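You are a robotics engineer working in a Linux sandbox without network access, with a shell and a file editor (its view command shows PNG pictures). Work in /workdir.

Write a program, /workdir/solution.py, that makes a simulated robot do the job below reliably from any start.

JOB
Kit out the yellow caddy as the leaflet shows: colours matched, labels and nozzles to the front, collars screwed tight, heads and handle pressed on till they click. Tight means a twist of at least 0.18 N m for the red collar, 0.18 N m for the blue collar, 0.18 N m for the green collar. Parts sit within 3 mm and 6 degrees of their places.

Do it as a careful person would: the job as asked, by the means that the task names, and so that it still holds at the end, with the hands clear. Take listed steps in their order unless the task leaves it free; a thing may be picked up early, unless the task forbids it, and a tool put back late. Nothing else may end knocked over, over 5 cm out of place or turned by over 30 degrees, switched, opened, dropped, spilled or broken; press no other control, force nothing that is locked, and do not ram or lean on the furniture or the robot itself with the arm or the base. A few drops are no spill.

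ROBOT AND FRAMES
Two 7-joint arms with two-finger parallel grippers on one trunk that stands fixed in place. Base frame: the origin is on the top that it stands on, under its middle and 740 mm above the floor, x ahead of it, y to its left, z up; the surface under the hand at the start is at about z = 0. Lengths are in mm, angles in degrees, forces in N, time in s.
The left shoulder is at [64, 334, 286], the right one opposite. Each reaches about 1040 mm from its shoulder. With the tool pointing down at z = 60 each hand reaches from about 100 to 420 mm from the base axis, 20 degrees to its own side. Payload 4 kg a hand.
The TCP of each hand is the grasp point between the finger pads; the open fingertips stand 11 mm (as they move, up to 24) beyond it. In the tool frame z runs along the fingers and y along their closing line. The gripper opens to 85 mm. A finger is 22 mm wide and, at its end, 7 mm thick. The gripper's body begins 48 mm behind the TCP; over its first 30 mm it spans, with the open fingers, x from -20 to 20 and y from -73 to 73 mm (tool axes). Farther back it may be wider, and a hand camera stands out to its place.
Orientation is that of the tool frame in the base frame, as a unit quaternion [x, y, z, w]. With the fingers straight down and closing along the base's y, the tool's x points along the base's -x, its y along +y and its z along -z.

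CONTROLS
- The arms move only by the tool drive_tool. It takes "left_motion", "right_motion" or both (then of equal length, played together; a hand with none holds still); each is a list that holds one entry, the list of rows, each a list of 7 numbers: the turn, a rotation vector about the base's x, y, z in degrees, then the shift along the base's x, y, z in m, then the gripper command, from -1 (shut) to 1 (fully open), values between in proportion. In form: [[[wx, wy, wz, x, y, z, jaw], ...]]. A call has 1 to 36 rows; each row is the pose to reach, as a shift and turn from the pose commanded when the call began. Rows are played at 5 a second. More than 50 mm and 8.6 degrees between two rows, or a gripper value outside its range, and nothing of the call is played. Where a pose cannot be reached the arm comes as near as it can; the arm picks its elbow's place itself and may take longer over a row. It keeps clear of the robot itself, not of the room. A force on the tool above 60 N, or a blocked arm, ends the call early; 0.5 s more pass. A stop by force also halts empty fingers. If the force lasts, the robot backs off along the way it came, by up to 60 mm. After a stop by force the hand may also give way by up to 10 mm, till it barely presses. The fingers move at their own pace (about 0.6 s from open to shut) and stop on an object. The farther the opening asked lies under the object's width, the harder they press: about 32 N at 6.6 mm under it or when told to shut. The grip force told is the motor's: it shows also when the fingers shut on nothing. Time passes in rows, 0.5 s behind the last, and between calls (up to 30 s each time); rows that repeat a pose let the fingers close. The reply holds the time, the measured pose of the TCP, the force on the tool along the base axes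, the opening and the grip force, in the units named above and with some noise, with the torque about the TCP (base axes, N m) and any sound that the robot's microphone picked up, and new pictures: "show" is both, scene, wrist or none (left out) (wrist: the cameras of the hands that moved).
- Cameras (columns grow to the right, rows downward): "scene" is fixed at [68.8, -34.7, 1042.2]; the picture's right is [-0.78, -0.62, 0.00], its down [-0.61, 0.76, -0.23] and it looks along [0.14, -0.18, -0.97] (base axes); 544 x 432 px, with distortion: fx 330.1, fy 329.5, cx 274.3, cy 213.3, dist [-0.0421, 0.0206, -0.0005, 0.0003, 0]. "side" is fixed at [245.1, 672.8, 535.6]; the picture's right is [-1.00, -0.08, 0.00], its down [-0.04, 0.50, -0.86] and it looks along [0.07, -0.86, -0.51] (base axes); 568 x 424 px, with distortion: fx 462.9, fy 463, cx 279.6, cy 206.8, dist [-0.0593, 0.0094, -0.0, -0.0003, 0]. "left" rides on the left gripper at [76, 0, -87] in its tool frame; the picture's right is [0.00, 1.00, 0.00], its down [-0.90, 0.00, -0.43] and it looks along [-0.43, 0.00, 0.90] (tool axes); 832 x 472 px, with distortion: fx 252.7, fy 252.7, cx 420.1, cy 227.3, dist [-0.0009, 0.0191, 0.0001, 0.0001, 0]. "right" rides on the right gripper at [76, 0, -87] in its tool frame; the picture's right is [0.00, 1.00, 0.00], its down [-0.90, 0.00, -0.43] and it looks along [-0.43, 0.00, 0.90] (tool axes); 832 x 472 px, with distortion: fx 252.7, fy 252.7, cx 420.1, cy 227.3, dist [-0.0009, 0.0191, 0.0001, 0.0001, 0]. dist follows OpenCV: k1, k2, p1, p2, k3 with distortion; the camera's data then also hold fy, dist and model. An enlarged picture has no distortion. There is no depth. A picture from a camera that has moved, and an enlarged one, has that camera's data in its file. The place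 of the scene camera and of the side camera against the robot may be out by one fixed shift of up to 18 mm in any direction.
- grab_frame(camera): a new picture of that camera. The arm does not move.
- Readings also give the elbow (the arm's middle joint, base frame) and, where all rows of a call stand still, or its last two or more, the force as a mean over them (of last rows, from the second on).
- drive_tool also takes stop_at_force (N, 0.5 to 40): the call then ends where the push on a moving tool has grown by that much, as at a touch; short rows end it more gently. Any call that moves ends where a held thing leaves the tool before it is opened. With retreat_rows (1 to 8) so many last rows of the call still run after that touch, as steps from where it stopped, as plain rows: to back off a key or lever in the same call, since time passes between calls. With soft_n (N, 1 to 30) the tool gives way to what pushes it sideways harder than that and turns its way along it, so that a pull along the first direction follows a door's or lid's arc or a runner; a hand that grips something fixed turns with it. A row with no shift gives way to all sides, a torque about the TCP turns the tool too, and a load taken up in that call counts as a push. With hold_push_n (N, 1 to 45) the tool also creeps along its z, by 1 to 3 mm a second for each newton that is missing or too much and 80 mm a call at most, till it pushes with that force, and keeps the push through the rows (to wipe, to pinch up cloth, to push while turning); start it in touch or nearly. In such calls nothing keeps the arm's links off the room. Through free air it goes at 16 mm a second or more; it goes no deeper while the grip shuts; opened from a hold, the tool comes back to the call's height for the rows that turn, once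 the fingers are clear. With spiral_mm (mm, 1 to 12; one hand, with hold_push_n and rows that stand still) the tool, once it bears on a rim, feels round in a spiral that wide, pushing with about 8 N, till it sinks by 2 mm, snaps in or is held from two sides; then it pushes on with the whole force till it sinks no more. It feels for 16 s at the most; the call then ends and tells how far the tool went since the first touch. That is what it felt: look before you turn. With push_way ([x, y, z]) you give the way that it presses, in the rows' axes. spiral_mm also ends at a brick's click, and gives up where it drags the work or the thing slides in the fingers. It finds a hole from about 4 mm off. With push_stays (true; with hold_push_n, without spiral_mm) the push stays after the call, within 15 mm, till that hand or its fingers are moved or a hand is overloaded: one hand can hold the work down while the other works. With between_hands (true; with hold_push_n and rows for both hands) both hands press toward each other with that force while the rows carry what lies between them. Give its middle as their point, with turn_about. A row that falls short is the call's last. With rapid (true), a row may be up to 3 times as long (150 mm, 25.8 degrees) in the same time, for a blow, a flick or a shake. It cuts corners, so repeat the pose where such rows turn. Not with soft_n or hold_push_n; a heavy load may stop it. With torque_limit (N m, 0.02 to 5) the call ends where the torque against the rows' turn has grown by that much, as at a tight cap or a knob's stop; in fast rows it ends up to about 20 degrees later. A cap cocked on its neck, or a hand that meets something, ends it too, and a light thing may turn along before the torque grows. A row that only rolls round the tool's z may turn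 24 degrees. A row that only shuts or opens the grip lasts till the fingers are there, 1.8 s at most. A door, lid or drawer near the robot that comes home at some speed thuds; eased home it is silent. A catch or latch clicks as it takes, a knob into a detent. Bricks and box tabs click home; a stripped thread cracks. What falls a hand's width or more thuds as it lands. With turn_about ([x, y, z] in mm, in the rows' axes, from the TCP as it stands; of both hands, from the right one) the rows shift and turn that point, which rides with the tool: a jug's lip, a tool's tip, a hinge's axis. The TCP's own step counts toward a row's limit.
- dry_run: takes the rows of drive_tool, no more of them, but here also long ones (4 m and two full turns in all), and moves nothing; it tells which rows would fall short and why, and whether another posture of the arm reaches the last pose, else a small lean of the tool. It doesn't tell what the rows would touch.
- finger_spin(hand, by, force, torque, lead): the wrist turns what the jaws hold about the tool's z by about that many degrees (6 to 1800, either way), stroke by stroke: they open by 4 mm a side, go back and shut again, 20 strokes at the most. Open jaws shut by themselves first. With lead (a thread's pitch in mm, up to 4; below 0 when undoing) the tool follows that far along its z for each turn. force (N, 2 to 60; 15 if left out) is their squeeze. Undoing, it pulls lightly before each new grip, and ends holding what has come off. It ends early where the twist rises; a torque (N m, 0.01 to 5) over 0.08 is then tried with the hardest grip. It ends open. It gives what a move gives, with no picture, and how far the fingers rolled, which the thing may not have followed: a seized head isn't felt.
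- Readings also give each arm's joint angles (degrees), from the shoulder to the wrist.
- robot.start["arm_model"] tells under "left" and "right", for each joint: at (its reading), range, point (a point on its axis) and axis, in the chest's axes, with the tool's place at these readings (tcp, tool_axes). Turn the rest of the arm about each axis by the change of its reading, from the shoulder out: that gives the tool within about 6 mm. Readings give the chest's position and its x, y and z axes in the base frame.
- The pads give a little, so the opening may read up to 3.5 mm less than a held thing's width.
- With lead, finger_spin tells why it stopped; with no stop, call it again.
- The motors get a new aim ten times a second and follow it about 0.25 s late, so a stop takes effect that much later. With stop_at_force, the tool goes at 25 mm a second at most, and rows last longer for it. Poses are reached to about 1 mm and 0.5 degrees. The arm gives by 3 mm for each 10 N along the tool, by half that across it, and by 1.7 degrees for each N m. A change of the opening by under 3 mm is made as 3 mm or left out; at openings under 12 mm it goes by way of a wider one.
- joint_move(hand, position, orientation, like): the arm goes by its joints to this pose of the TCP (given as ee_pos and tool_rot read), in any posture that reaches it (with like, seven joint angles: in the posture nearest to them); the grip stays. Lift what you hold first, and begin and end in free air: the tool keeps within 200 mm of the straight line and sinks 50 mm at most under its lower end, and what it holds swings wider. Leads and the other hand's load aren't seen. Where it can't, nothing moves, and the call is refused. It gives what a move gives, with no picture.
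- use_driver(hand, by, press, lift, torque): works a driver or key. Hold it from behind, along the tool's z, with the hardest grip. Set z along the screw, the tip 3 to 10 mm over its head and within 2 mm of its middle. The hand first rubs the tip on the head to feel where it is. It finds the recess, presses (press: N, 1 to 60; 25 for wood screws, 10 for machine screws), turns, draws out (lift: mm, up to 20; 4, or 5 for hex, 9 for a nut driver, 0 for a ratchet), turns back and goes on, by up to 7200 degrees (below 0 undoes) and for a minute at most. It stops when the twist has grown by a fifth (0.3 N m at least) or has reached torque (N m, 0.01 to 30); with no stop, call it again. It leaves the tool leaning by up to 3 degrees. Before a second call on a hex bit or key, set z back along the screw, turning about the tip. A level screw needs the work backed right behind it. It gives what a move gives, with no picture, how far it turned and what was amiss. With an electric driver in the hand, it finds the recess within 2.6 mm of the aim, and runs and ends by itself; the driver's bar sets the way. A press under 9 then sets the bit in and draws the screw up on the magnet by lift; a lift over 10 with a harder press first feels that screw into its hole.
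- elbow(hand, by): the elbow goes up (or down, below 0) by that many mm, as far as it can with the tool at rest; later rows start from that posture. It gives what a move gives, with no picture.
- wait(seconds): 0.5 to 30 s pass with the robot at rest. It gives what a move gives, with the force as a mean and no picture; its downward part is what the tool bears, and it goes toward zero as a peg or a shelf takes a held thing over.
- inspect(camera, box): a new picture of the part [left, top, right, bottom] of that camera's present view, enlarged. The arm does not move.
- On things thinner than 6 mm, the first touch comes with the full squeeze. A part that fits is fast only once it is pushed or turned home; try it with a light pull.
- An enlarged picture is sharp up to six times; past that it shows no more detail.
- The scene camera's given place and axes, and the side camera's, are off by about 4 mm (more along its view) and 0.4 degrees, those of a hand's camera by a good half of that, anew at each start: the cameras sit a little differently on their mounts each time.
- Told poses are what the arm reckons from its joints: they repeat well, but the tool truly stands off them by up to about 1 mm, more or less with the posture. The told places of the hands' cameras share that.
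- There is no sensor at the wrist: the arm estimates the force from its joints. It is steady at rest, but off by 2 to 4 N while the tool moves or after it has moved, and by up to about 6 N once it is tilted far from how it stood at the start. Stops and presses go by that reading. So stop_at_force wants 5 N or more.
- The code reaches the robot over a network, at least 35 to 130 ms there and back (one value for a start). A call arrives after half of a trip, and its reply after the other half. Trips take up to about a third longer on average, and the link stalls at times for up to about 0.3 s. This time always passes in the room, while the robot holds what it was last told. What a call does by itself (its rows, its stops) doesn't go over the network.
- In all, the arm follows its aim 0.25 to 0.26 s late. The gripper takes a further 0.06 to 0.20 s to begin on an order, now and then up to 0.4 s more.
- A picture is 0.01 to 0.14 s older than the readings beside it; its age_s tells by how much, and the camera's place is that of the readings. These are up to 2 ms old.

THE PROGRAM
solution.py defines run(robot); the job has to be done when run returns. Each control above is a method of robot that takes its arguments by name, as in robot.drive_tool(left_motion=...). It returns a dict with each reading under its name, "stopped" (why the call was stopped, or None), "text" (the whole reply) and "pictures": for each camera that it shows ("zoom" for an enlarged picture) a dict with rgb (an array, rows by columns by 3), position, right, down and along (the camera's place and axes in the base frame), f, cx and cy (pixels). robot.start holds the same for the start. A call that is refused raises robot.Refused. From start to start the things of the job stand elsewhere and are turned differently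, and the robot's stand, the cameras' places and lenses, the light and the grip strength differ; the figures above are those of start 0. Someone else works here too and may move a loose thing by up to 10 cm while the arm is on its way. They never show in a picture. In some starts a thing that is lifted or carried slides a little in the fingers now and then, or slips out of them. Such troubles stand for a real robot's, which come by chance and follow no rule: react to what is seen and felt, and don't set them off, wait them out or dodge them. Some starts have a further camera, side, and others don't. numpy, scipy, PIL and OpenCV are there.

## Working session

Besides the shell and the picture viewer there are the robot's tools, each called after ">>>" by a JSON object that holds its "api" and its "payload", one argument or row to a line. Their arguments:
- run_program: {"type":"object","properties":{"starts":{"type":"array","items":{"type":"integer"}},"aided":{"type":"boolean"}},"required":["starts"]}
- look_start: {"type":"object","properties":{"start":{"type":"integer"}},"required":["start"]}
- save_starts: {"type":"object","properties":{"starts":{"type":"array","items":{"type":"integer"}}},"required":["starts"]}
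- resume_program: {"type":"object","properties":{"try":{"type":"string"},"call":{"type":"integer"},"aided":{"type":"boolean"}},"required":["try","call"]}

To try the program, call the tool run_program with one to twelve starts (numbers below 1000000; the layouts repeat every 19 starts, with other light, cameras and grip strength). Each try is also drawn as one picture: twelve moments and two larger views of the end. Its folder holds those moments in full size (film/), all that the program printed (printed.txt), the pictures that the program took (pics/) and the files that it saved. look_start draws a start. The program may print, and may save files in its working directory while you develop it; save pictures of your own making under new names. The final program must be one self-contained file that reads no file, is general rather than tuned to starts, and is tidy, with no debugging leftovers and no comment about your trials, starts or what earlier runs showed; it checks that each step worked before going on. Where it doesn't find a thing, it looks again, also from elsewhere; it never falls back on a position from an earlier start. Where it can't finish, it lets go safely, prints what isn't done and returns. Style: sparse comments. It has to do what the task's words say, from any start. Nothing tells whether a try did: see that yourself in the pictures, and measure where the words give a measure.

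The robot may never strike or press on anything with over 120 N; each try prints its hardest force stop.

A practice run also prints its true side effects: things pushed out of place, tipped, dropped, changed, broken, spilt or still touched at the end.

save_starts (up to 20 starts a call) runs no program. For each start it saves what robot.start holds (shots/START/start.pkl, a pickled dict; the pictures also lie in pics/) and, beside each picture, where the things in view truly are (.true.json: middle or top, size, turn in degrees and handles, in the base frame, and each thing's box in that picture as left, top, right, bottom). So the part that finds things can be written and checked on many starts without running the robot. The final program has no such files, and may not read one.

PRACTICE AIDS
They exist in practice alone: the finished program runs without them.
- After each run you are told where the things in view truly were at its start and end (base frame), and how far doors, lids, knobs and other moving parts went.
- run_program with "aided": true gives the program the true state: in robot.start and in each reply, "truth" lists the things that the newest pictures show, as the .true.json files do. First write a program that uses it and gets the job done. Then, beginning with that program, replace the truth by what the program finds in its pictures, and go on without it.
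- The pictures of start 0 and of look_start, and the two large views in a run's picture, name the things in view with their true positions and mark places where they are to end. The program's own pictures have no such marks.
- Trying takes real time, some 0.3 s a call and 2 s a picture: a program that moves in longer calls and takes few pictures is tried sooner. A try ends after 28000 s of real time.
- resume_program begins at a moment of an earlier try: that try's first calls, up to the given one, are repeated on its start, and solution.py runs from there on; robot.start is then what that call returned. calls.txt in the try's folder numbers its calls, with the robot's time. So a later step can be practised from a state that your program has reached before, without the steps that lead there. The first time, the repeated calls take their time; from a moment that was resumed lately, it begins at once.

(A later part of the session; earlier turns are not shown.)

```bash
cd /workdir; ls; wc -l src/*.py; ls runs | tail -20
```

```text
build.sh
dev
pics
runs
shots
solution.py
src
start0
tools
  112 src/00_head.py
  106 src/10_mesh.py
  245 src/15_parts.py
   45 src/20_arm.py
  138 src/30_view.py
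  243 src/35_find.py
  126 src/40_hand.py
  318 src/45_plan.py
  225 src/50_look.py
  333 src/55_job.py
 1891 total
026_start69
026_start70
026_start71
027_start69
027_start72
027_start73
027_start77
027_start78
027_start81
028_start82
028_start83
028_start84
028_start85
028_start86
028_start87
029_start89
029_start90
029_start93
029_start94
029_start99
```

```bash
cd /workdir; cat src/55_job.py
```

```text
# ---------------------------------------------------------------- the job

STEPS = (BOTTLE,), (TUBE,), (COLLAR,), (HEAD,), (BRUSH, PUMICE), (HANDLE,)
TWIST = 0.4
# Offsets to try in three rounds. Most lie along the jaws' faces, where a part's place in them is least sure.
PROBES = ([(0, 0)], [(0, 0), (-2.2, 0), (2.2, 0), (0, -2), (0, 2)],
          [(-4.4, 0), (4.4, 0), (-2.6, -2.2), (2.6, -2.2), (-2.6, 2.2), (2.6, 2.2), (-6.6, 0), (6.6, 0)])
IN_HAND, SLIPPED = np.array([[0.2, 0.5, 0.2, 2, 0.7, 2], [0.3, 0.5, 1.5, 2, 4, 2]])
SEATED, PROUD = np.array([[0.4, 0.4, 0.3, 0.3, 0.3, 6], [0.4, 0.4, 4, 0.3, 0.3, 6]])


class Job(Lookout):

    def __init__(self, robot):
        super().__init__(robot)
        self.origin = self.first_hold = None

    def approach(self, hand, thing, tool):
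        """Brings the hand over a grasp and measures the thing anew. Tells whether all is still as planned."""
        planned, hover, views = thing.pose, tool @ shift(z=-HOVER), []
        screened = self.bench.screened(thing, tool[None])[0]
        if screened and not (thing.sightings or self.make_sure(thing, [])):
            return False
        if gap(hand.pose, hover)[0] > 80:
            self.travel(hand, self.bench.vantage(hand, hover))
            hand.grip(WIDEST)
            views.append(hand.snap(thing.middle, 200))
            if self.glance(hand, views):
                return False
        self.travel(hand, hover)
        hand.grip(WIDEST)
        if not screened:
            close = [hand.snap(apply(tool, 25 * EZ), 50 + min(thing.kind.mesh.radius, 80) / 2)]
            if tilted(thing, 5 if thing.kind is HEAD else 1) and not thing.aboard:
                self.confirm(thing, thing.sightings + views + close, FREE / 3)
            if not (self.inspect if thing.aboard else self.confirm)(thing, close):
                thing.tried.append((hand, tool))
                thing.lose()
                return False
        return max(gap(planned, thing.pose)) < 5

    def take(self, thing, direct):
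        """Grasps a thing, unless it turns out to be in order. Gives the hand and the next stop, if not the seat."""
        for _ in range(5):
            self.find(thing)
            self.find_label(thing)
            hand, number, tool, stop = self.bench.transfer(thing, self.goal(thing), direct)
            local, width, opening, _ = (column[number] for column in grasps(thing.kind))
            planned = thing.pose
            as_planned = self.approach(hand, thing, tool)
            if self.in_order(thing):
                return None, None
            if not as_planned:
                continue
            tool = thing.pose @ inverse(planned) @ tool
            thing.tried.append((hand, tool))
            thing.sightings, thing.label_looks = [], 0
            hand.grip(opening)
            hand.settle(tool @ shift(z=-HOVER), 1.5)
            if not hand.feel(tool, 12) and gap(hand.pose, tool)[0] < 4:
                hand.settle(tool, 1)
                hand.grip(0)
                if abs(hand.width - width) < 2.5 + width / 20:
                    # The jaws square the part up, so only errors along their faces remain.
                    error = difference(np.eye(4), inverse(hand.pose) @ tool) * [1, 0, 1, 0, 1, 0]
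                    hand.held, hand.hold = thing, nudged(np.eye(4), error) @ inverse(local)
                    self.origin = thing.pose = hand.pose @ hand.hold
                    self.first_hold = hand.hold
                    return hand, stop
                hand.grip(opening)
            self.back_off(hand)
        raise Trouble(f"the {thing.name} could not be taken")

    @staticmethod
    def back_off(hand):
        hand.follow(line(hand.pose, hand.pose @ shift(z=-HOVER), 12))

    def let_go(self, hand):
        hand.held = None
        hand.grip(hand.width + 12)
        self.back_off(hand)

    @staticmethod
    def lift(hand):
        hand.held.aboard = False
        hand.follow(line(hand.pose, shift(z=MOUTH[hand.held.kind] + 20) @ hand.pose, 12))

    def check_hold(self, hand, view, twin):
        """Sees how the thing lies in the fingers now: it may have slid down or swung about the closing line."""
        view = copy.copy(view)
        view.twins = [twin]
        thing, pads, taken = hand.held, view.tool @ shift(z=10), view.tool @ self.first_hold
        ups = unit(np.array([EZ, taken[:3, :3] @ self.origin[2, :3]]) @ pads[:3, :3] * [1, 0, 1])
        slack, tilts = 0, (0, -4, 4, -9, 9, -16, 16, -26, 26)
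        if thing.kind is HANDLE:
            # Its foot is so far off that a small error at the bar must not be taken for a tilt.
            slack, tilts = [1, 0, 1, 0, 0, 0], range(-20, 21, 2)

        def tried(guess, play):
            match = fitted(guess, [view], [], np.maximum(play, slack), pads, (2, 1.2, 0.7, 0.4))
            change = difference(np.eye(4), inverse(pads) @ match.pose @ inverse(taken) @ pads)
            rise = (ups @ change[:3]).min()
            odds = 1 if play is IN_HAND else 0.87 - (change[4] / 60) ** 2 - max(rise / 15, 0, (-rise - 17) / 300)
            if thing.kind is HANDLE:
                odds *= 0.55 * (1 + foot_support(match, view))
            return odds * support(match, [view], [], ways=pads[:3, ::2].T), match

        slides = [-length * up for up in ups[:1 + (ups[0] @ ups[1] < 0.9)] for length in (0, 4, 8, 12, 17, 22, 28)]
        slips = [thing.moved(pads @ shift(*slide) @ turn(EY, tilt) @ inverse(pads) @ taken) for slide in slides for tilt in tilts]
        fingers = apply(view.tool, gripper_balls(view.width)[:24, :3])
        matches = [tried(guess, SLIPPED) for guess in slips if guess.distances(fingers).min() < 5.5]
        score, match = first([tried(thing.moved(taken), IN_HAND), *matches], 1)[0]
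        if score > 0.8 * SURE:
            hand.hold, thing.pose = inverse(view.tool) @ match.pose, match.pose

    def line_up(self, hand, place, height):
        """Brings the held thing over its seat, or over another place. Gives the thing's pose there."""
        thing, sure = hand.held, place is not None
        for _ in range(4):
            goal = self.goal(thing) if place is None else place
            cost, spin = self.bench.landing(hand, goal)
            if cost >= NEVER + 300 and place is None:
                raise Trouble(f"the {thing.name} lies badly in the fingers")
            over, size = shift(z=height) @ goal @ spin @ inverse(hand.hold), 45 + thing.kind.mesh.radius / 5
            self.travel(hand, shift(z=5) @ over @ shift(4, 18 if thing.kind is HANDLE else 4))
            twin = hand.snap(apply(hand.pose, (size - 20) * EZ), size)
            hand.settle(over, 1.5)
            views = [hand.snap(apply(hand.pose, (size - 20) * EZ), size)]
            self.check_hold(hand, views[0], twin)
            if place is None:
                views.append(hand.snap(goal[:3, 3] * [1, 1, 0.5], 130))
                sure |= self.confirm(self.caddy, views)
                goal = self.goal(thing)
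                if thing.base is not self.caddy and self.confirm(thing.base, views, SLIDING / 10):
                    goal[:2, 3] = thing.base.pose[:2, 3]
            if not sure:
                self.find(self.caddy, again=True)
                sure = True
            elif max(gap(hand.pose, shift(z=height) @ goal @ spin @ inverse(hand.hold))) < 5:
                return goal @ spin
        raise Trouble(f"the {thing.name} could not be lined up")

    def lower(self, hand, place=None):
        """Lowers the held thing till it rests on its seat, or at another place."""
        thing = hand.held
        mouth = MOUTH[thing.kind] * (place is None or place[2, 2] > 0.9)
        loose = LOOSE.get(thing.kind, 0) * (place is None)
        inside = INSIDE[thing.kind] if place is None else 15 if mouth and thing.kind is HEAD else 30
        for attempt, offsets in enumerate(PROBES[:3 if place is None else 2]):
            goal = self.line_up(hand, place, mouth + 28 + 10 * attempt)
            tool = goal @ inverse(hand.hold)
            for offset in offsets:
                aim = shift(*turn(EZ, tipping(tool)[1])[:2, :2] @ offset) @ tool
                hand.settle(shift(z=mouth + 8) @ aim)
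                hand.feel(shift(z=loose - 7) @ aim, 7, 2.5 if thing.kind is HEAD else 5)
                if hand.pose[2, 3] < tool[2, 3] + inside:
                    hand.hold = inverse(aim) @ goal
                    return self.note(thing, shift(z=loose) @ goal)
                hand.play([shift(z=5) @ hand.pose])
            hand.follow(line(hand.pose, raised(hand.pose, tool[2, 3] + mouth + 28), 10))
        raise Trouble(f"the {thing.name} does not go in")

    def screw(self, hand):
        collar, hand.held = hand.held, None
        hand.grip(hand.width + 16)
        if collar.fast:
            # It went tight above its seat: back it off so that the thread takes anew.
            hand.twirl(-400, 1.5 * TWIST)
        stopped = next(filter(None, (hand.twirl(300, TWIST) for _ in range(5))), "")
        collar.pose, collar.fast = self.goal(collar), "torque asked" in stopped
        self.back_off(hand)

    def press(self, hand):
        """Presses a part home as it is held, and where that is not enough, with the shut fingertips."""
        thing = hand.held
        thing.fast = hand.push() or thing.fast
        self.let_go(hand)
        if not thing.fast and lean(-hand.pose[:3, 2]) < 25:
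            hand.grip(0)
            top = apply(self.goal(thing), thing.kind.mesh.high * EZ)
            tool = shift(*top - apply(hand.pose, fingertip(0) * EZ)) @ hand.pose
            hand.settle(shift(z=30) @ tool, 1)
            if hand.feel(shift(z=-8) @ tool, 7):
                thing.fast = hand.push() or hand.pose[2, 3] < tool[2, 3] + 2
            self.back_off(hand)

    def in_order(self, thing):
        if not (thing.aboard and thing.fast):
            return False
        off = inverse(self.goal(thing)) @ thing.pose
        yaw = 0 if thing.kind.round else wrap(heading(off[:, 0]), 360 / len(likenesses(thing.kind, off)))
        return np.hypot(*off[:2, 3]) < 3 and off[2, 3] < 2.8 and np.hypot(yaw, lean(off[:3, 2])) < 5

    def inspect(self, thing, views):
        """Measures how a part sits in the caddy. Tells whether it is seen there."""
        others, goal = self.bench.others(thing), self.goal(thing)
        yaw = heading((inverse(goal) @ thing.pose)[:, 0])

        def tried(height, play):
            match = fitted(thing.moved(goal @ upright(0, 0, height, yaw)), views, others, play, goal, (2.5, 1.5, 0.8, 0.5))
            doubt = abs(match.pose[2, 3] - goal[2, 3]) / (300 if thing.kind in LOOSE else 60)
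            return support(match, views, others) - doubt, match

        score, match = first([tried(0, SEATED), *(tried(height, PROUD) for height in {0, 5, LOOSE.get(thing.kind, 0)})], 1)[0]
        seen = score >= SURE * (0.6 if thing.kind is TUBE else 1.15)
        if seen:
            self.note(thing, match.pose, views)
        return seen

    def fit(self, hand, stop):
        """Brings the held part to its seat and makes it fast if the grasp suits, or sets it down at a stop."""
        thing = hand.held
        if thing.aboard and thing.kind in LOOSE and stop is None:
            goal = shift(z=thing.pose[2, 3] - self.goal(thing)[2, 3]) @ self.goal(thing)
            goal = min(likenesses(thing.kind, goal), key=lambda pose: gap(pose, thing.pose)[1])
            hand.settle(goal @ inverse(hand.hold), 1.5)
        else:
            self.lift(hand)
            self.lower(hand, stop)
            thing.stops.append(thing.pose)
        if not (thing.aboard and fastens(thing.kind, inverse(hand.hold))):
            return self.let_go(hand)
        {COLLAR: self.screw, HEAD: self.press, HANDLE: self.press}.get(thing.kind, self.let_go)(hand)
        hand.grip(WIDEST)
        views = [hand.snap(apply(hand.pose, (HOVER + 30) * EZ), radius) for radius in (60, 130)]
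        self.confirm(self.caddy, views)
        if not self.inspect(thing, views):
            thing.lose()

    def install(self, thing):
        """Puts a part in order and checks it, or gets it one grasp nearer to that."""
        self.find(thing)
        self.find_label(thing)
        hand, stop = (None, None) if self.in_order(thing) else self.take(thing, True)
        if hand:
            self.fit(hand, stop)
            self.find_label(thing)
        thing.done = self.in_order(thing)

    def make_room(self, thing):
        """Sets a thing aside where the finished sprayers would leave no room to take it."""
        self.find(thing)
        later = copy.copy(self.bench)
        later.things = [self.caddy, self.rack, *(part.moved(self.goal(part)) for part in self.of(BOTTLE, HEAD))]
        if min(later.grasp_costs(hand, thing, thing.pose)[0].min() for hand in self.hands) > 100:
            hand, stop = self.take(thing, False)
            if hand:
                self.fit(hand, stop)

    def review(self, things):
        """Looks at the caddy from its front and checks some of its parts once more."""
        front = heading(-self.caddy.pose[:, 1])
        views = [view for aside in (25, -25) for view in self.look(self.caddy.middle + 70 * EZ, front + aside, 170)]
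        if self.confirm(self.caddy, views):
            for thing in things:
                if self.inspect(thing, views):
                    thing.done = self.in_order(thing)
                else:
                    thing.lose()

    def put_down(self, hand):
        """Sets the held thing where it can rest; failing that, lowers it to the table just as it hangs."""
        thing = hand.held
        places = [(self.bench.landing(hand, place)[0], place) for place in (self.origin, *self.bench.stops(thing))]
        for spot, yaw in itertools.product(self.bench.spots(thing), range(0, 360, 90)):
            pose = pointing_down(*spot, yaw) @ hand.hold
            pose[2, 3] -= apply(pose, thing.kind.hull)[:, 2].min()
            places.append((NEVER / 2 + self.bench.landing(hand, pose)[0], pose))
        places.sort(key=lambda pair: pair[0])
        for cost, place in places[:2] + [pair for pair in places if pair[0] >= NEVER / 2][:3]:
            if not hand.held or self.attempt(self.lower, hand, place):
                break
        if hand.held:
            self.let_go(hand)
            thing.lose()

    def recover(self):
        for hand in self.hands:
            if hand.held:
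                self.attempt(self.let_go if hand.held.aboard else self.put_down, hand)

    def step(self, things):
        """Installs the parts of one step of the leaflet, the handiest first. Tells whether all are done."""
        tries = dict.fromkeys(things, 0)

        def rank(thing):
            # What is lost, or has fallen onto the caddy, may be in the others' way.
            if thing.pose is None or not thing.aboard and self.caddy.distances(thing.hull * [1, 1, 0]).min() < 1:
                return tries[thing] - 4, 0
            if tilted(thing):
                return tries[thing], np.inf
            cost = min((grasps(thing.kind)[3] + self.bench.picks(hand, thing)[0]).min() for hand in self.hands)
            return tries[thing], cost + np.linalg.norm(thing.middle - self.caddy.middle) / 10

        while pending := [thing for thing in things if not thing.done and tries[thing] < 10]:
            thing = min(pending, key=rank)
            if thing.pose is None:
                tries[thing] += 0 if self.attempt(self.find, thing) else 4
                continue
            tries[thing] += 1
            if not self.attempt(self.install, thing):
                self.recover()
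                if thing.pose is not None and not thing.aboard and tries[thing] % 2:
                    thing.lose()
        return all(thing.done for thing in things)

    def work(self):
        self.survey()
        for kinds in STEPS:
            if TUBE in kinds:
                for thing in self.of(BRUSH, PUMICE):
                    if not self.attempt(self.make_room, thing):
                        self.recover()
            things = self.of(*kinds)
            if self.step(things) and kinds[0] in (BOTTLE, HEAD, HANDLE):
                self.attempt(self.review, things)
                self.step(things)
            if not all(thing.done for thing in things):
                return


def run(robot):
    job = Job(robot)
    try:
        job.attempt(job.work)
    finally:
        job.recover()
        for hand in job.hands:
            job.attempt(job.park, hand)
    left = [thing.name for thing in job.parts if not thing.done]
    print("Not done: " + ", ".join(left) if left else "The caddy is kitted out.")
```

```bash
cd /workdir; cat src/50_look.py src/40_hand.py
```

```text
# ---------------------------------------------------------------- moving about and looking

BENCH_LOW, BENCH_HIGH = np.array([-40, -680]), np.array([620, 700])


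class Lookout:
    """Moves the hands about and keeps track of where the things are."""

    def __init__(self, robot):
        self.robot = robot
        self.hands = self.left, self.right = Hand(robot, "left"), Hand(robot, "right")
        self.caddy, self.rack = Thing("caddy", CADDY, "yellow"), Thing("parts tray", RACK, "dark")
        self.parts = []
        for name, kind, z in (("bottle", BOTTLE, 0), ("dip tube", TUBE, 140), ("collar", COLLAR, 124), ("head", HEAD, 145.5)):
            self.parts += [Thing(f"{colour} {name}", kind, "white" if kind is TUBE else colour,
                                 seat=shift(k * PITCH, FRONT_ROW, FLOOR + z), base=base)
                           for k, colour, base in zip((-1, 0, 1), COLOURS, self.parts[-3:] or [self.caddy] * 3)]
        for name, kind, colour, k in (("brush", BRUSH, "orange", -1), ("pumice block", PUMICE, "speckled", 1),
                                      ("handle", HANDLE, "dark", 0)):
            self.parts.append(Thing(name, kind, colour, seat=shift(k * PITCH, BACK_ROW, FLOOR), base=self.caddy))
        self.bench = Bench(self.hands, [self.caddy, self.rack, *self.parts])

    def of(self, *kinds):
        return [thing for kind in kinds for thing in self.bench.things if thing.kind is kind]

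    def goal(self, thing):
        return self.caddy.pose @ thing.seat

    def attempt(self, action, *arguments):
        try:
            action(*arguments)
        except (Trouble, self.robot.Refused) as trouble:
            print(f"Setback: {trouble}")
            return False
        return True

    def glide(self, hand, goal):
        """Up, across and down to goal. Tells whether there was a way."""
        cost, poses = self.bench.route(hand, goal)
        if cost < NEVER:
            hand.follow([*line(hand.pose, poses[0], 25), *along(poses, 35), *line(poses[-1], goal, 20)])
        return cost < NEVER

    def cross(self, hand, goal):
        """Goes to goal, if need be by way of the open air in front of the arm."""
        if max(gap(hand.pose, goal)) < 12:
            hand.settle(goal, 1.5)
        elif not self.glide(hand, goal):
            before, after = (pointing_down(380, hand.linkage.shoulder[1] / 2, 480, tipping(pose)[1]) for pose in (hand.pose, goal))
            if self.glide(hand, before) or hand.pose[2, 3] > SKY and not hand.held:
                hand.swing(after)
            if not self.glide(hand, goal):
                hand.snags.append(goal)
                raise Trouble(f"there is no way for the {hand.side} hand")

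    def park(self, hand):
        """Folds an arm up and back, out of the other's way."""
        if not hand.parked:
            self.cross(hand, hand.home)
            for _ in range(3):
                if abs(hand.joints[2]) > 8:
                    self.attempt(hand.swing, hand.home)
            hand.follow(line(hand.pose, hand.perch, 45))

    def travel(self, hand, goal):
        self.park(self.hands[hand is self.left])
        if abs(hand.joints[2]) > 30 and abs(hand.joints[1]) < 15 and hand.pose[2, 3] > SKY - 50 and not hand.held:
            self.attempt(hand.swing, hand.pose)
        if abs(hand.joints[2]) > 100 and not hand.held:
            self.park(hand)
        if hand.parked:
            hand.follow(line(hand.pose, hand.home, 45))
        self.cross(hand, goal)

    def survey(self):
        """Looks over the bench with both hands, finds the things and works out how the cameras sit."""
        views = {hand: hand.panorama() for hand in self.hands}
        for hand, pose in ((self.left, pointing_down(400, 40, 420, 180)), (self.right, pointing_down(340, -280, 400, 90)),
                           (self.right, self.right.home), (self.left, pointing_down(220, 100, 400, -140, -10)),
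                           (self.left, pointing_down(400, 0, 420, 0, -12)), (self.left, self.left.home)):
            hand.follow(line(hand.pose, raised(hand.pose, 350), 35))
            hand.swing(pose)
            views[hand] += hand.panorama()
        both = views[self.left] + views[self.right]
        rest = CADDY, COLLAR, RACK, HEAD, RACK, TUBE, HANDLE, BOTTLE, BRUSH, PUMICE
        for kinds in ((), (CADDY,), rest, rest):
            for thing in self.of(*kinds):
                if tilted(thing, 0.1):
                    self.spot(thing, both)
            level = [thing for thing in self.bench.things if not tilted(thing, 0.1)]
            self.left.mount, self.right.mount = calibrate(list(views.values()), level)
        self.bench.widen()
        for thing in self.of(CADDY, RACK):
            self.find(thing)

    def spot(self, thing, views, near=None, reach=300):
        """Searches pictures for a thing. Tells whether it was found."""
        load = [part for part in self.parts if part.aboard and thing is self.caddy]
        others, guesses = self.bench.others(thing, *load), self.bench.holders(thing)
        if thing is self.rack:
            guesses = [upright(*head.pose[:2, 3], 0, heading(head.pose[:, 0])) @ shift(k * RACK_PITCH, 20)
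                       for head in others if head.kind is HEAD for k in (-1, 0, 1)]
            collars = [other.pose[:2, 3] for other in others if other.kind is COLLAR]
            guesses += [upright(*a, 0, heading(b - a)) @ inverse(shift(*place))
                        for a, b in itertools.permutations(collars, 2) for place in HOLDERS[COLLAR][:2]]
        if thing.pose is not None:
            guesses.append(thing.pose)
        if thing.base and thing.last_seen is not None and np.hypot(*thing.last_seen[:2] - self.goal(thing)[:2, 3]) < 60:
            guesses += [shift(z=z) @ self.goal(thing) for z in (0, 8, 16)]
        low, high = BENCH_LOW, BENCH_HIGH
        if near is not None:
            low, high = np.maximum(low, near[:2] - reach), np.minimum(high, near[:2] + reach)
        odds = functools.partial(self.bench.odds, thing)
        matches = [best_match(thing, guesses, views, others, odds)]
        further = search(thing, views, others, odds, low, high)
        while matches[-1][0] < (1.15 * SURE if near is None else 1.15 * CLEAR) and (match := next(further, None)):
            matches.append(match)
        for _, match in matches[:] if load else ():
            riders = [part.moved(match.pose @ inverse(thing.pose) @ part.pose) for part in load]
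            matches.append(best_match(thing, [match.pose], views, others + riders, odds))
        score, match = first(matches, 1)[0]
        if score >= SURE:
            self.note(thing, match.pose, views)
        return score >= SURE

    def note(self, thing, pose, views=()):
        if thing.pose is None or max(gap(thing.pose, pose)) > 15:
            thing.label_votes, thing.label_looks = np.zeros(4), 0
        if thing is self.caddy and thing.pose is not None:
            for part in self.parts:
                if part.aboard:
                    part.pose = pose @ inverse(thing.pose) @ part.pose
        thing.pose = pose
        if thing.kind is BOTTLE and not tilted(thing):
            self.read_label(thing, views)
        if thing.seat is not None and self.caddy.pose is not None:
            x, y, z = apply(inverse(self.goal(thing)), pose[:3, 3])
            thing.aboard = np.hypot(x, y) < 7 and -6 < z < 22 and lean(pose[:3, 2]) < 15

    def confirm(self, thing, views, play=SLIDING):
        """Tells whether a thing is about where it was, and notes just where."""
        others = self.bench.others(thing)

        def tried(guess):
            match = fitted(guess, views, others, play, widths=(3, 1.5, 0.8, 0.5))
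            return support(match, views, others), match

        score, match = tried(thing)
        if score < CLEAR and not thing.aboard:
            rival = first(map(tried, neighbours(thing)[:-1]), 1)[0]
            if rival[0] > score + (0.04 if tilted(thing) else 0.12):
                score, match = rival
        seen = score >= (FAINT if max(gap(match.pose, thing.pose)) < 2.5 else SURE)
        if seen:
            self.note(thing, match.pose, views)
        return seen

    def look(self, point, bearing, radius=None):
        """Pictures of a point from about that side; none where no hand gets there."""
        try:
            hand, pose = self.bench.viewpoint(point, bearing)
        except Trouble:
            return []
        self.travel(hand, pose)
        hand.grip(WIDEST)
        views = [hand.snap(point, radius)] if radius else hand.panorama()
        self.glance(hand, views)
        return views

    def find(self, thing, again=False):
        """Looks for a thing round where it was last seen, then all over the bench."""
        if thing.pose is not None and not again:
            return
        near = thing.last_seen if thing.pose is None else thing.middle
        places = [np.array([x, y, 0]) for y in (0, -300, 300) for x in (170, 380)]
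        for place in places if near is None else [near, *sorted(places, key=lambda p: np.linalg.norm(p - near))]:
            views = []
            for bearing in (60, -60, 180):
                views += self.look(place * [1, 1, 0], bearing)
                if len(views) > 3 and self.spot(thing, views, place) and (not thing.kind.grips or self.make_sure(thing, views)):
                    return
        raise Trouble(f"the {thing.name} is nowhere to be seen")

    def make_sure(self, thing, views):
        """Looks closer at a find. A false one is remembered, and trusted less from then on."""
        place, radius = thing.middle, thing.kind.mesh.radius + 60
        views = views + [view for bearing in (0, 120, -120) for view in self.look(place, bearing, radius)]
        if self.spot(thing, views, place, 140):
            thing.sightings = views
            return True
        thing.mirages.append(place)
        thing.lose(thing.last_seen)
        return False

    def read_label(self, bottle, views):
        """Turns a bottle's pose so that the side most likely to bear the label is -y."""
        sides, others = [bottle.pose @ turn(EZ, yaw) for yaw in (0, 90, 180, 270)], self.bench.others(bottle)
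        votes = bottle.label_votes + [sum(label_vote(side, view, others) for view in views) for side in sides]
        bottle.pose, bottle.label_votes = sides[votes.argmax()], np.clip(np.roll(votes, -votes.argmax()), -1.5, 1.5)

    def find_label(self, bottle):
        """Looks at a bottle's sides, four times at most where it stands, till it is clear which bears the label."""
        for rank, aside in ((0, 30), (1, -30), (0, -30), (0, 0))[bottle.label_looks:]:
            if bottle.kind is not BOTTLE or tilted(bottle) or bottle.label_votes[0] - bottle.label_votes[1:].max() > 0.6:
                return
            bottle.label_looks += 1
            side = np.argsort(-bottle.label_votes, kind="stable")[rank]
            self.confirm(bottle, self.look(bottle.middle, heading(-bottle.pose[:, 1]) + 90 * side + aside, 110))

    def glance(self, hand, views):
        """Checks on the loose things in some pictures. Tells whether one has been moved."""
        moved, wider = False, functools.cache(lambda: views + hand.panorama() if len(views) == 1 else views)
        for thing in self.bench.others(hand.held):
            others, hull = self.bench.others(thing), thing.hull
            if thing.aboard or max(view.shows(hull, others).mean() for view in views) < 0.5:
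                continue
            if support(fitted(thing, views, others, SLIDING / 4, widths=(2, 1)), views, others) < 0.85 * SURE:
                before = copy.copy(thing)
                if self.spot(thing, wider(), thing.middle, 140) and np.linalg.norm(thing.middle - before.middle) > 8:
                    moved = True
                else:
                    vars(thing).update(vars(before))
        return moved


# ---------------------------------------------------------------- the hands

class Hand:
    def __init__(self, robot, side):
        self.robot, self.side = robot, side
        chest = shift(*robot.start["chest position"])
        self.linkage = Linkage(robot.start["arm_model"][side], chest)
        self.held = self.hold = None
        self.snags = []
        self.read(robot.start)
        self.jaw = min(self.width, WIDEST)
        self.picture = robot.start["pictures"].get(side) or robot.grab_frame(camera=side)["pictures"][side]
        self.lens = inverse(self.pose) @ camera_pose(self.picture)
        self.mount, self.cast = np.eye(4), colour_cast(self.picture["rgb"])
        self.home = pointing_down(370, self.linkage.shoulder[1], 420, 0, -10)
        self.perch = pointing_down(460, self.linkage.shoulder[1], 865, 0, 90)

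    @property
    def parked(self):
        return gap(self.pose, self.perch)[0] < 100

    def read(self, reply):
        self.pose = shift(*reply[f"{self.side}_ee_pos"])
        self.pose[:3, :3] = Rotation.from_quat(reply[f"{self.side}_tool_rot"]).as_matrix()
        self.width, self.joints, self.elbow = (np.array(reply[f"{self.side}_{name}"]) for name in ("width", "joint angles", "elbow"))
        if self.held and (self.width < 5 or "left the tool" in (reply["stopped"] or "")):
            thing, self.held = self.held, None
            thing.lose(self.pose[:3, 3])
            raise Trouble(f"the {thing.name} slipped out")
        if self.held:
            self.held.pose = self.pose @ self.hold
        return reply

    def play(self, poses, start=None, **options):
        steps = [difference(self.pose if start is None else start, pose) for pose in poses]
        rows = [[*step[3:].tolist(), *(step[:3] / 1000).tolist(), float(2 * self.jaw / WIDEST - 1)] for step in steps]
        return self.read(self.robot.drive_tool(**{f"{self.side}_motion": [rows]}, **options))

    def follow(self, poses):
        """Goes through poses in free air, keeping the elbow up. Where it falls short, it goes some way back."""
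        trail, poses = [self.pose], np.array(poses)
        # An elbow that may stick out to the side is checked more often.
        shares = 1 + 2 * (self.sticks_out(self.linkage.elbows(self.linkage.joints(poses))) > -40)
        for part in np.split(poses, 1 + np.nonzero(np.diff(np.cumsum(shares) // 10))[0]):
            stopped = self.play(part, trail[-1])["stopped"]
            trail += list(part)
            if stopped or max(gap(self.pose, trail[-1])) > 8:
                self.snags.append(self.pose)
                reached = np.argmin([sum(gap(self.pose, pose)) for pose in trail])
                self.play(along([self.pose, *trail[reached::-1][:10]], 25)[:36])
                self.raise_elbow()
                raise Trouble(f"the {self.side} hand fell short" + (f" ({stopped})" if stopped else ""))
            self.raise_elbow()

    def sticks_out(self, elbow):
        return (elbow - self.linkage.shoulder)[..., 1] * np.sign(self.linkage.shoulder[1])

    def raise_elbow(self):
        wanted = self.linkage.joints(self.pose[None])
        elbow = self.linkage.elbows(wanted)[0]
        sag = np.linalg.norm(elbow - self.elbow)
        most = 20 if self.sticks_out(self.elbow) > max(self.sticks_out(elbow), 0) else 55
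        # Raised across the point over the shoulder, the elbow would wind the arm up.
        if sag > (most if wanted[0, 1] * np.sign(self.joints[1]) > 5 else 150):
            self.read(self.robot.elbow(hand=self.side, by=float(min(sag, 400))))

    def settle(self, goal, within=0.5):
        for _ in range(2):
            distance, angle = gap(self.pose, goal)
            if distance < within and angle < 0.6 * within:
                break
            self.play(line(self.pose, goal, 10))

    def feel(self, goal, force, pace=5.0):
        """Goes slowly toward goal. Tells whether it touched something."""
        return bool(self.play(line(self.pose, goal, max(pace, gap(self.pose, goal)[0] / 35)), stop_at_force=force)["stopped"])

    def push(self):
        """Presses down harder and harder, at last with a wiggle, then eases off. Tells whether something clicked."""
        def clicks(force, sway=0.0):
            poses = [shift(sway * np.sin(a), sway * np.sin(2 * a)) @ self.pose for a in np.linspace(0, 2 * np.pi, 9)]
            text = self.play(poses, hold_push_n=force, push_way=[0, 0, -1])["text"]
            return "snap" in text or "click" in text

        floor = self.pose[2, 3] - 25
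        clicked = any(clicks(*effort) for effort in ((25,), (35,), (45,), (45, 1.5)) if self.pose[2, 3] > floor)
        return clicks(4) or clicked

    def twirl(self, angle, torque):
        """Turns the cap between the open jaws, with the wrist in the middle of its range. Gives why it stopped."""
        roll = -self.joints[6] * self.linkage.axes[6] @ self.linkage.tool[:3, 2] - np.copysign(65, angle)
        self.follow([self.pose @ turn(EZ, part) for part in np.linspace(0, roll, int(abs(roll) / 8) + 2)[1:]])
        reply = self.read(self.robot.finger_spin(hand=self.side, by=angle, force=20, torque=torque, lead=np.copysign(4, angle)))
        self.jaw = self.width
        return reply["stopped"] or ""

    def swing(self, goal):
        self.read(self.robot.joint_move(
            hand=self.side, position=goal[:3, 3].tolist(), like=self.linkage.joints(goal[None])[0].tolist(),
            orientation=Rotation.from_matrix(goal[:3, :3]).as_quat().tolist()))

    def grip(self, width):
        self.jaw = min(width, WIDEST)
        if abs(self.jaw - self.width) > 2:
            self.play([self.pose])

    def enlarge(self, left, top, width):
        height, full = self.picture["rgb"].shape[:2]
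        size = np.round(np.array([full, height]) * np.clip(width / full, 1 / 6, 1))
        corner = np.clip(np.round([left, top]), 0, [full, height] - size)
        box = np.r_[corner, corner + size].astype(int).tolist()
        picture = self.robot.inspect(camera=self.side, box=box)["pictures"]["zoom"]
        return View(picture, camera_pose(picture) @ inverse(self.lens), self.width, self.mount, self.cast)

    def snap(self, point, radius):
        """A picture of what lies within radius of a point."""
        x, y, z = apply(inverse(self.pose @ self.lens), point)
        scale = self.picture["f"] / max(z, 50)
        return self.enlarge(self.picture["cx"] + scale * (x - 1.76 * radius), self.picture["cy"] + scale * (y - radius),
                            scale * 3.52 * radius)

    def panorama(self):
        full = self.picture["rgb"].shape[1]
        return [self.enlarge(left * full, top * full, 0.53 * full) for left, top in ((0, 0), (0.47, 0), (0.235, 0.24))]
```

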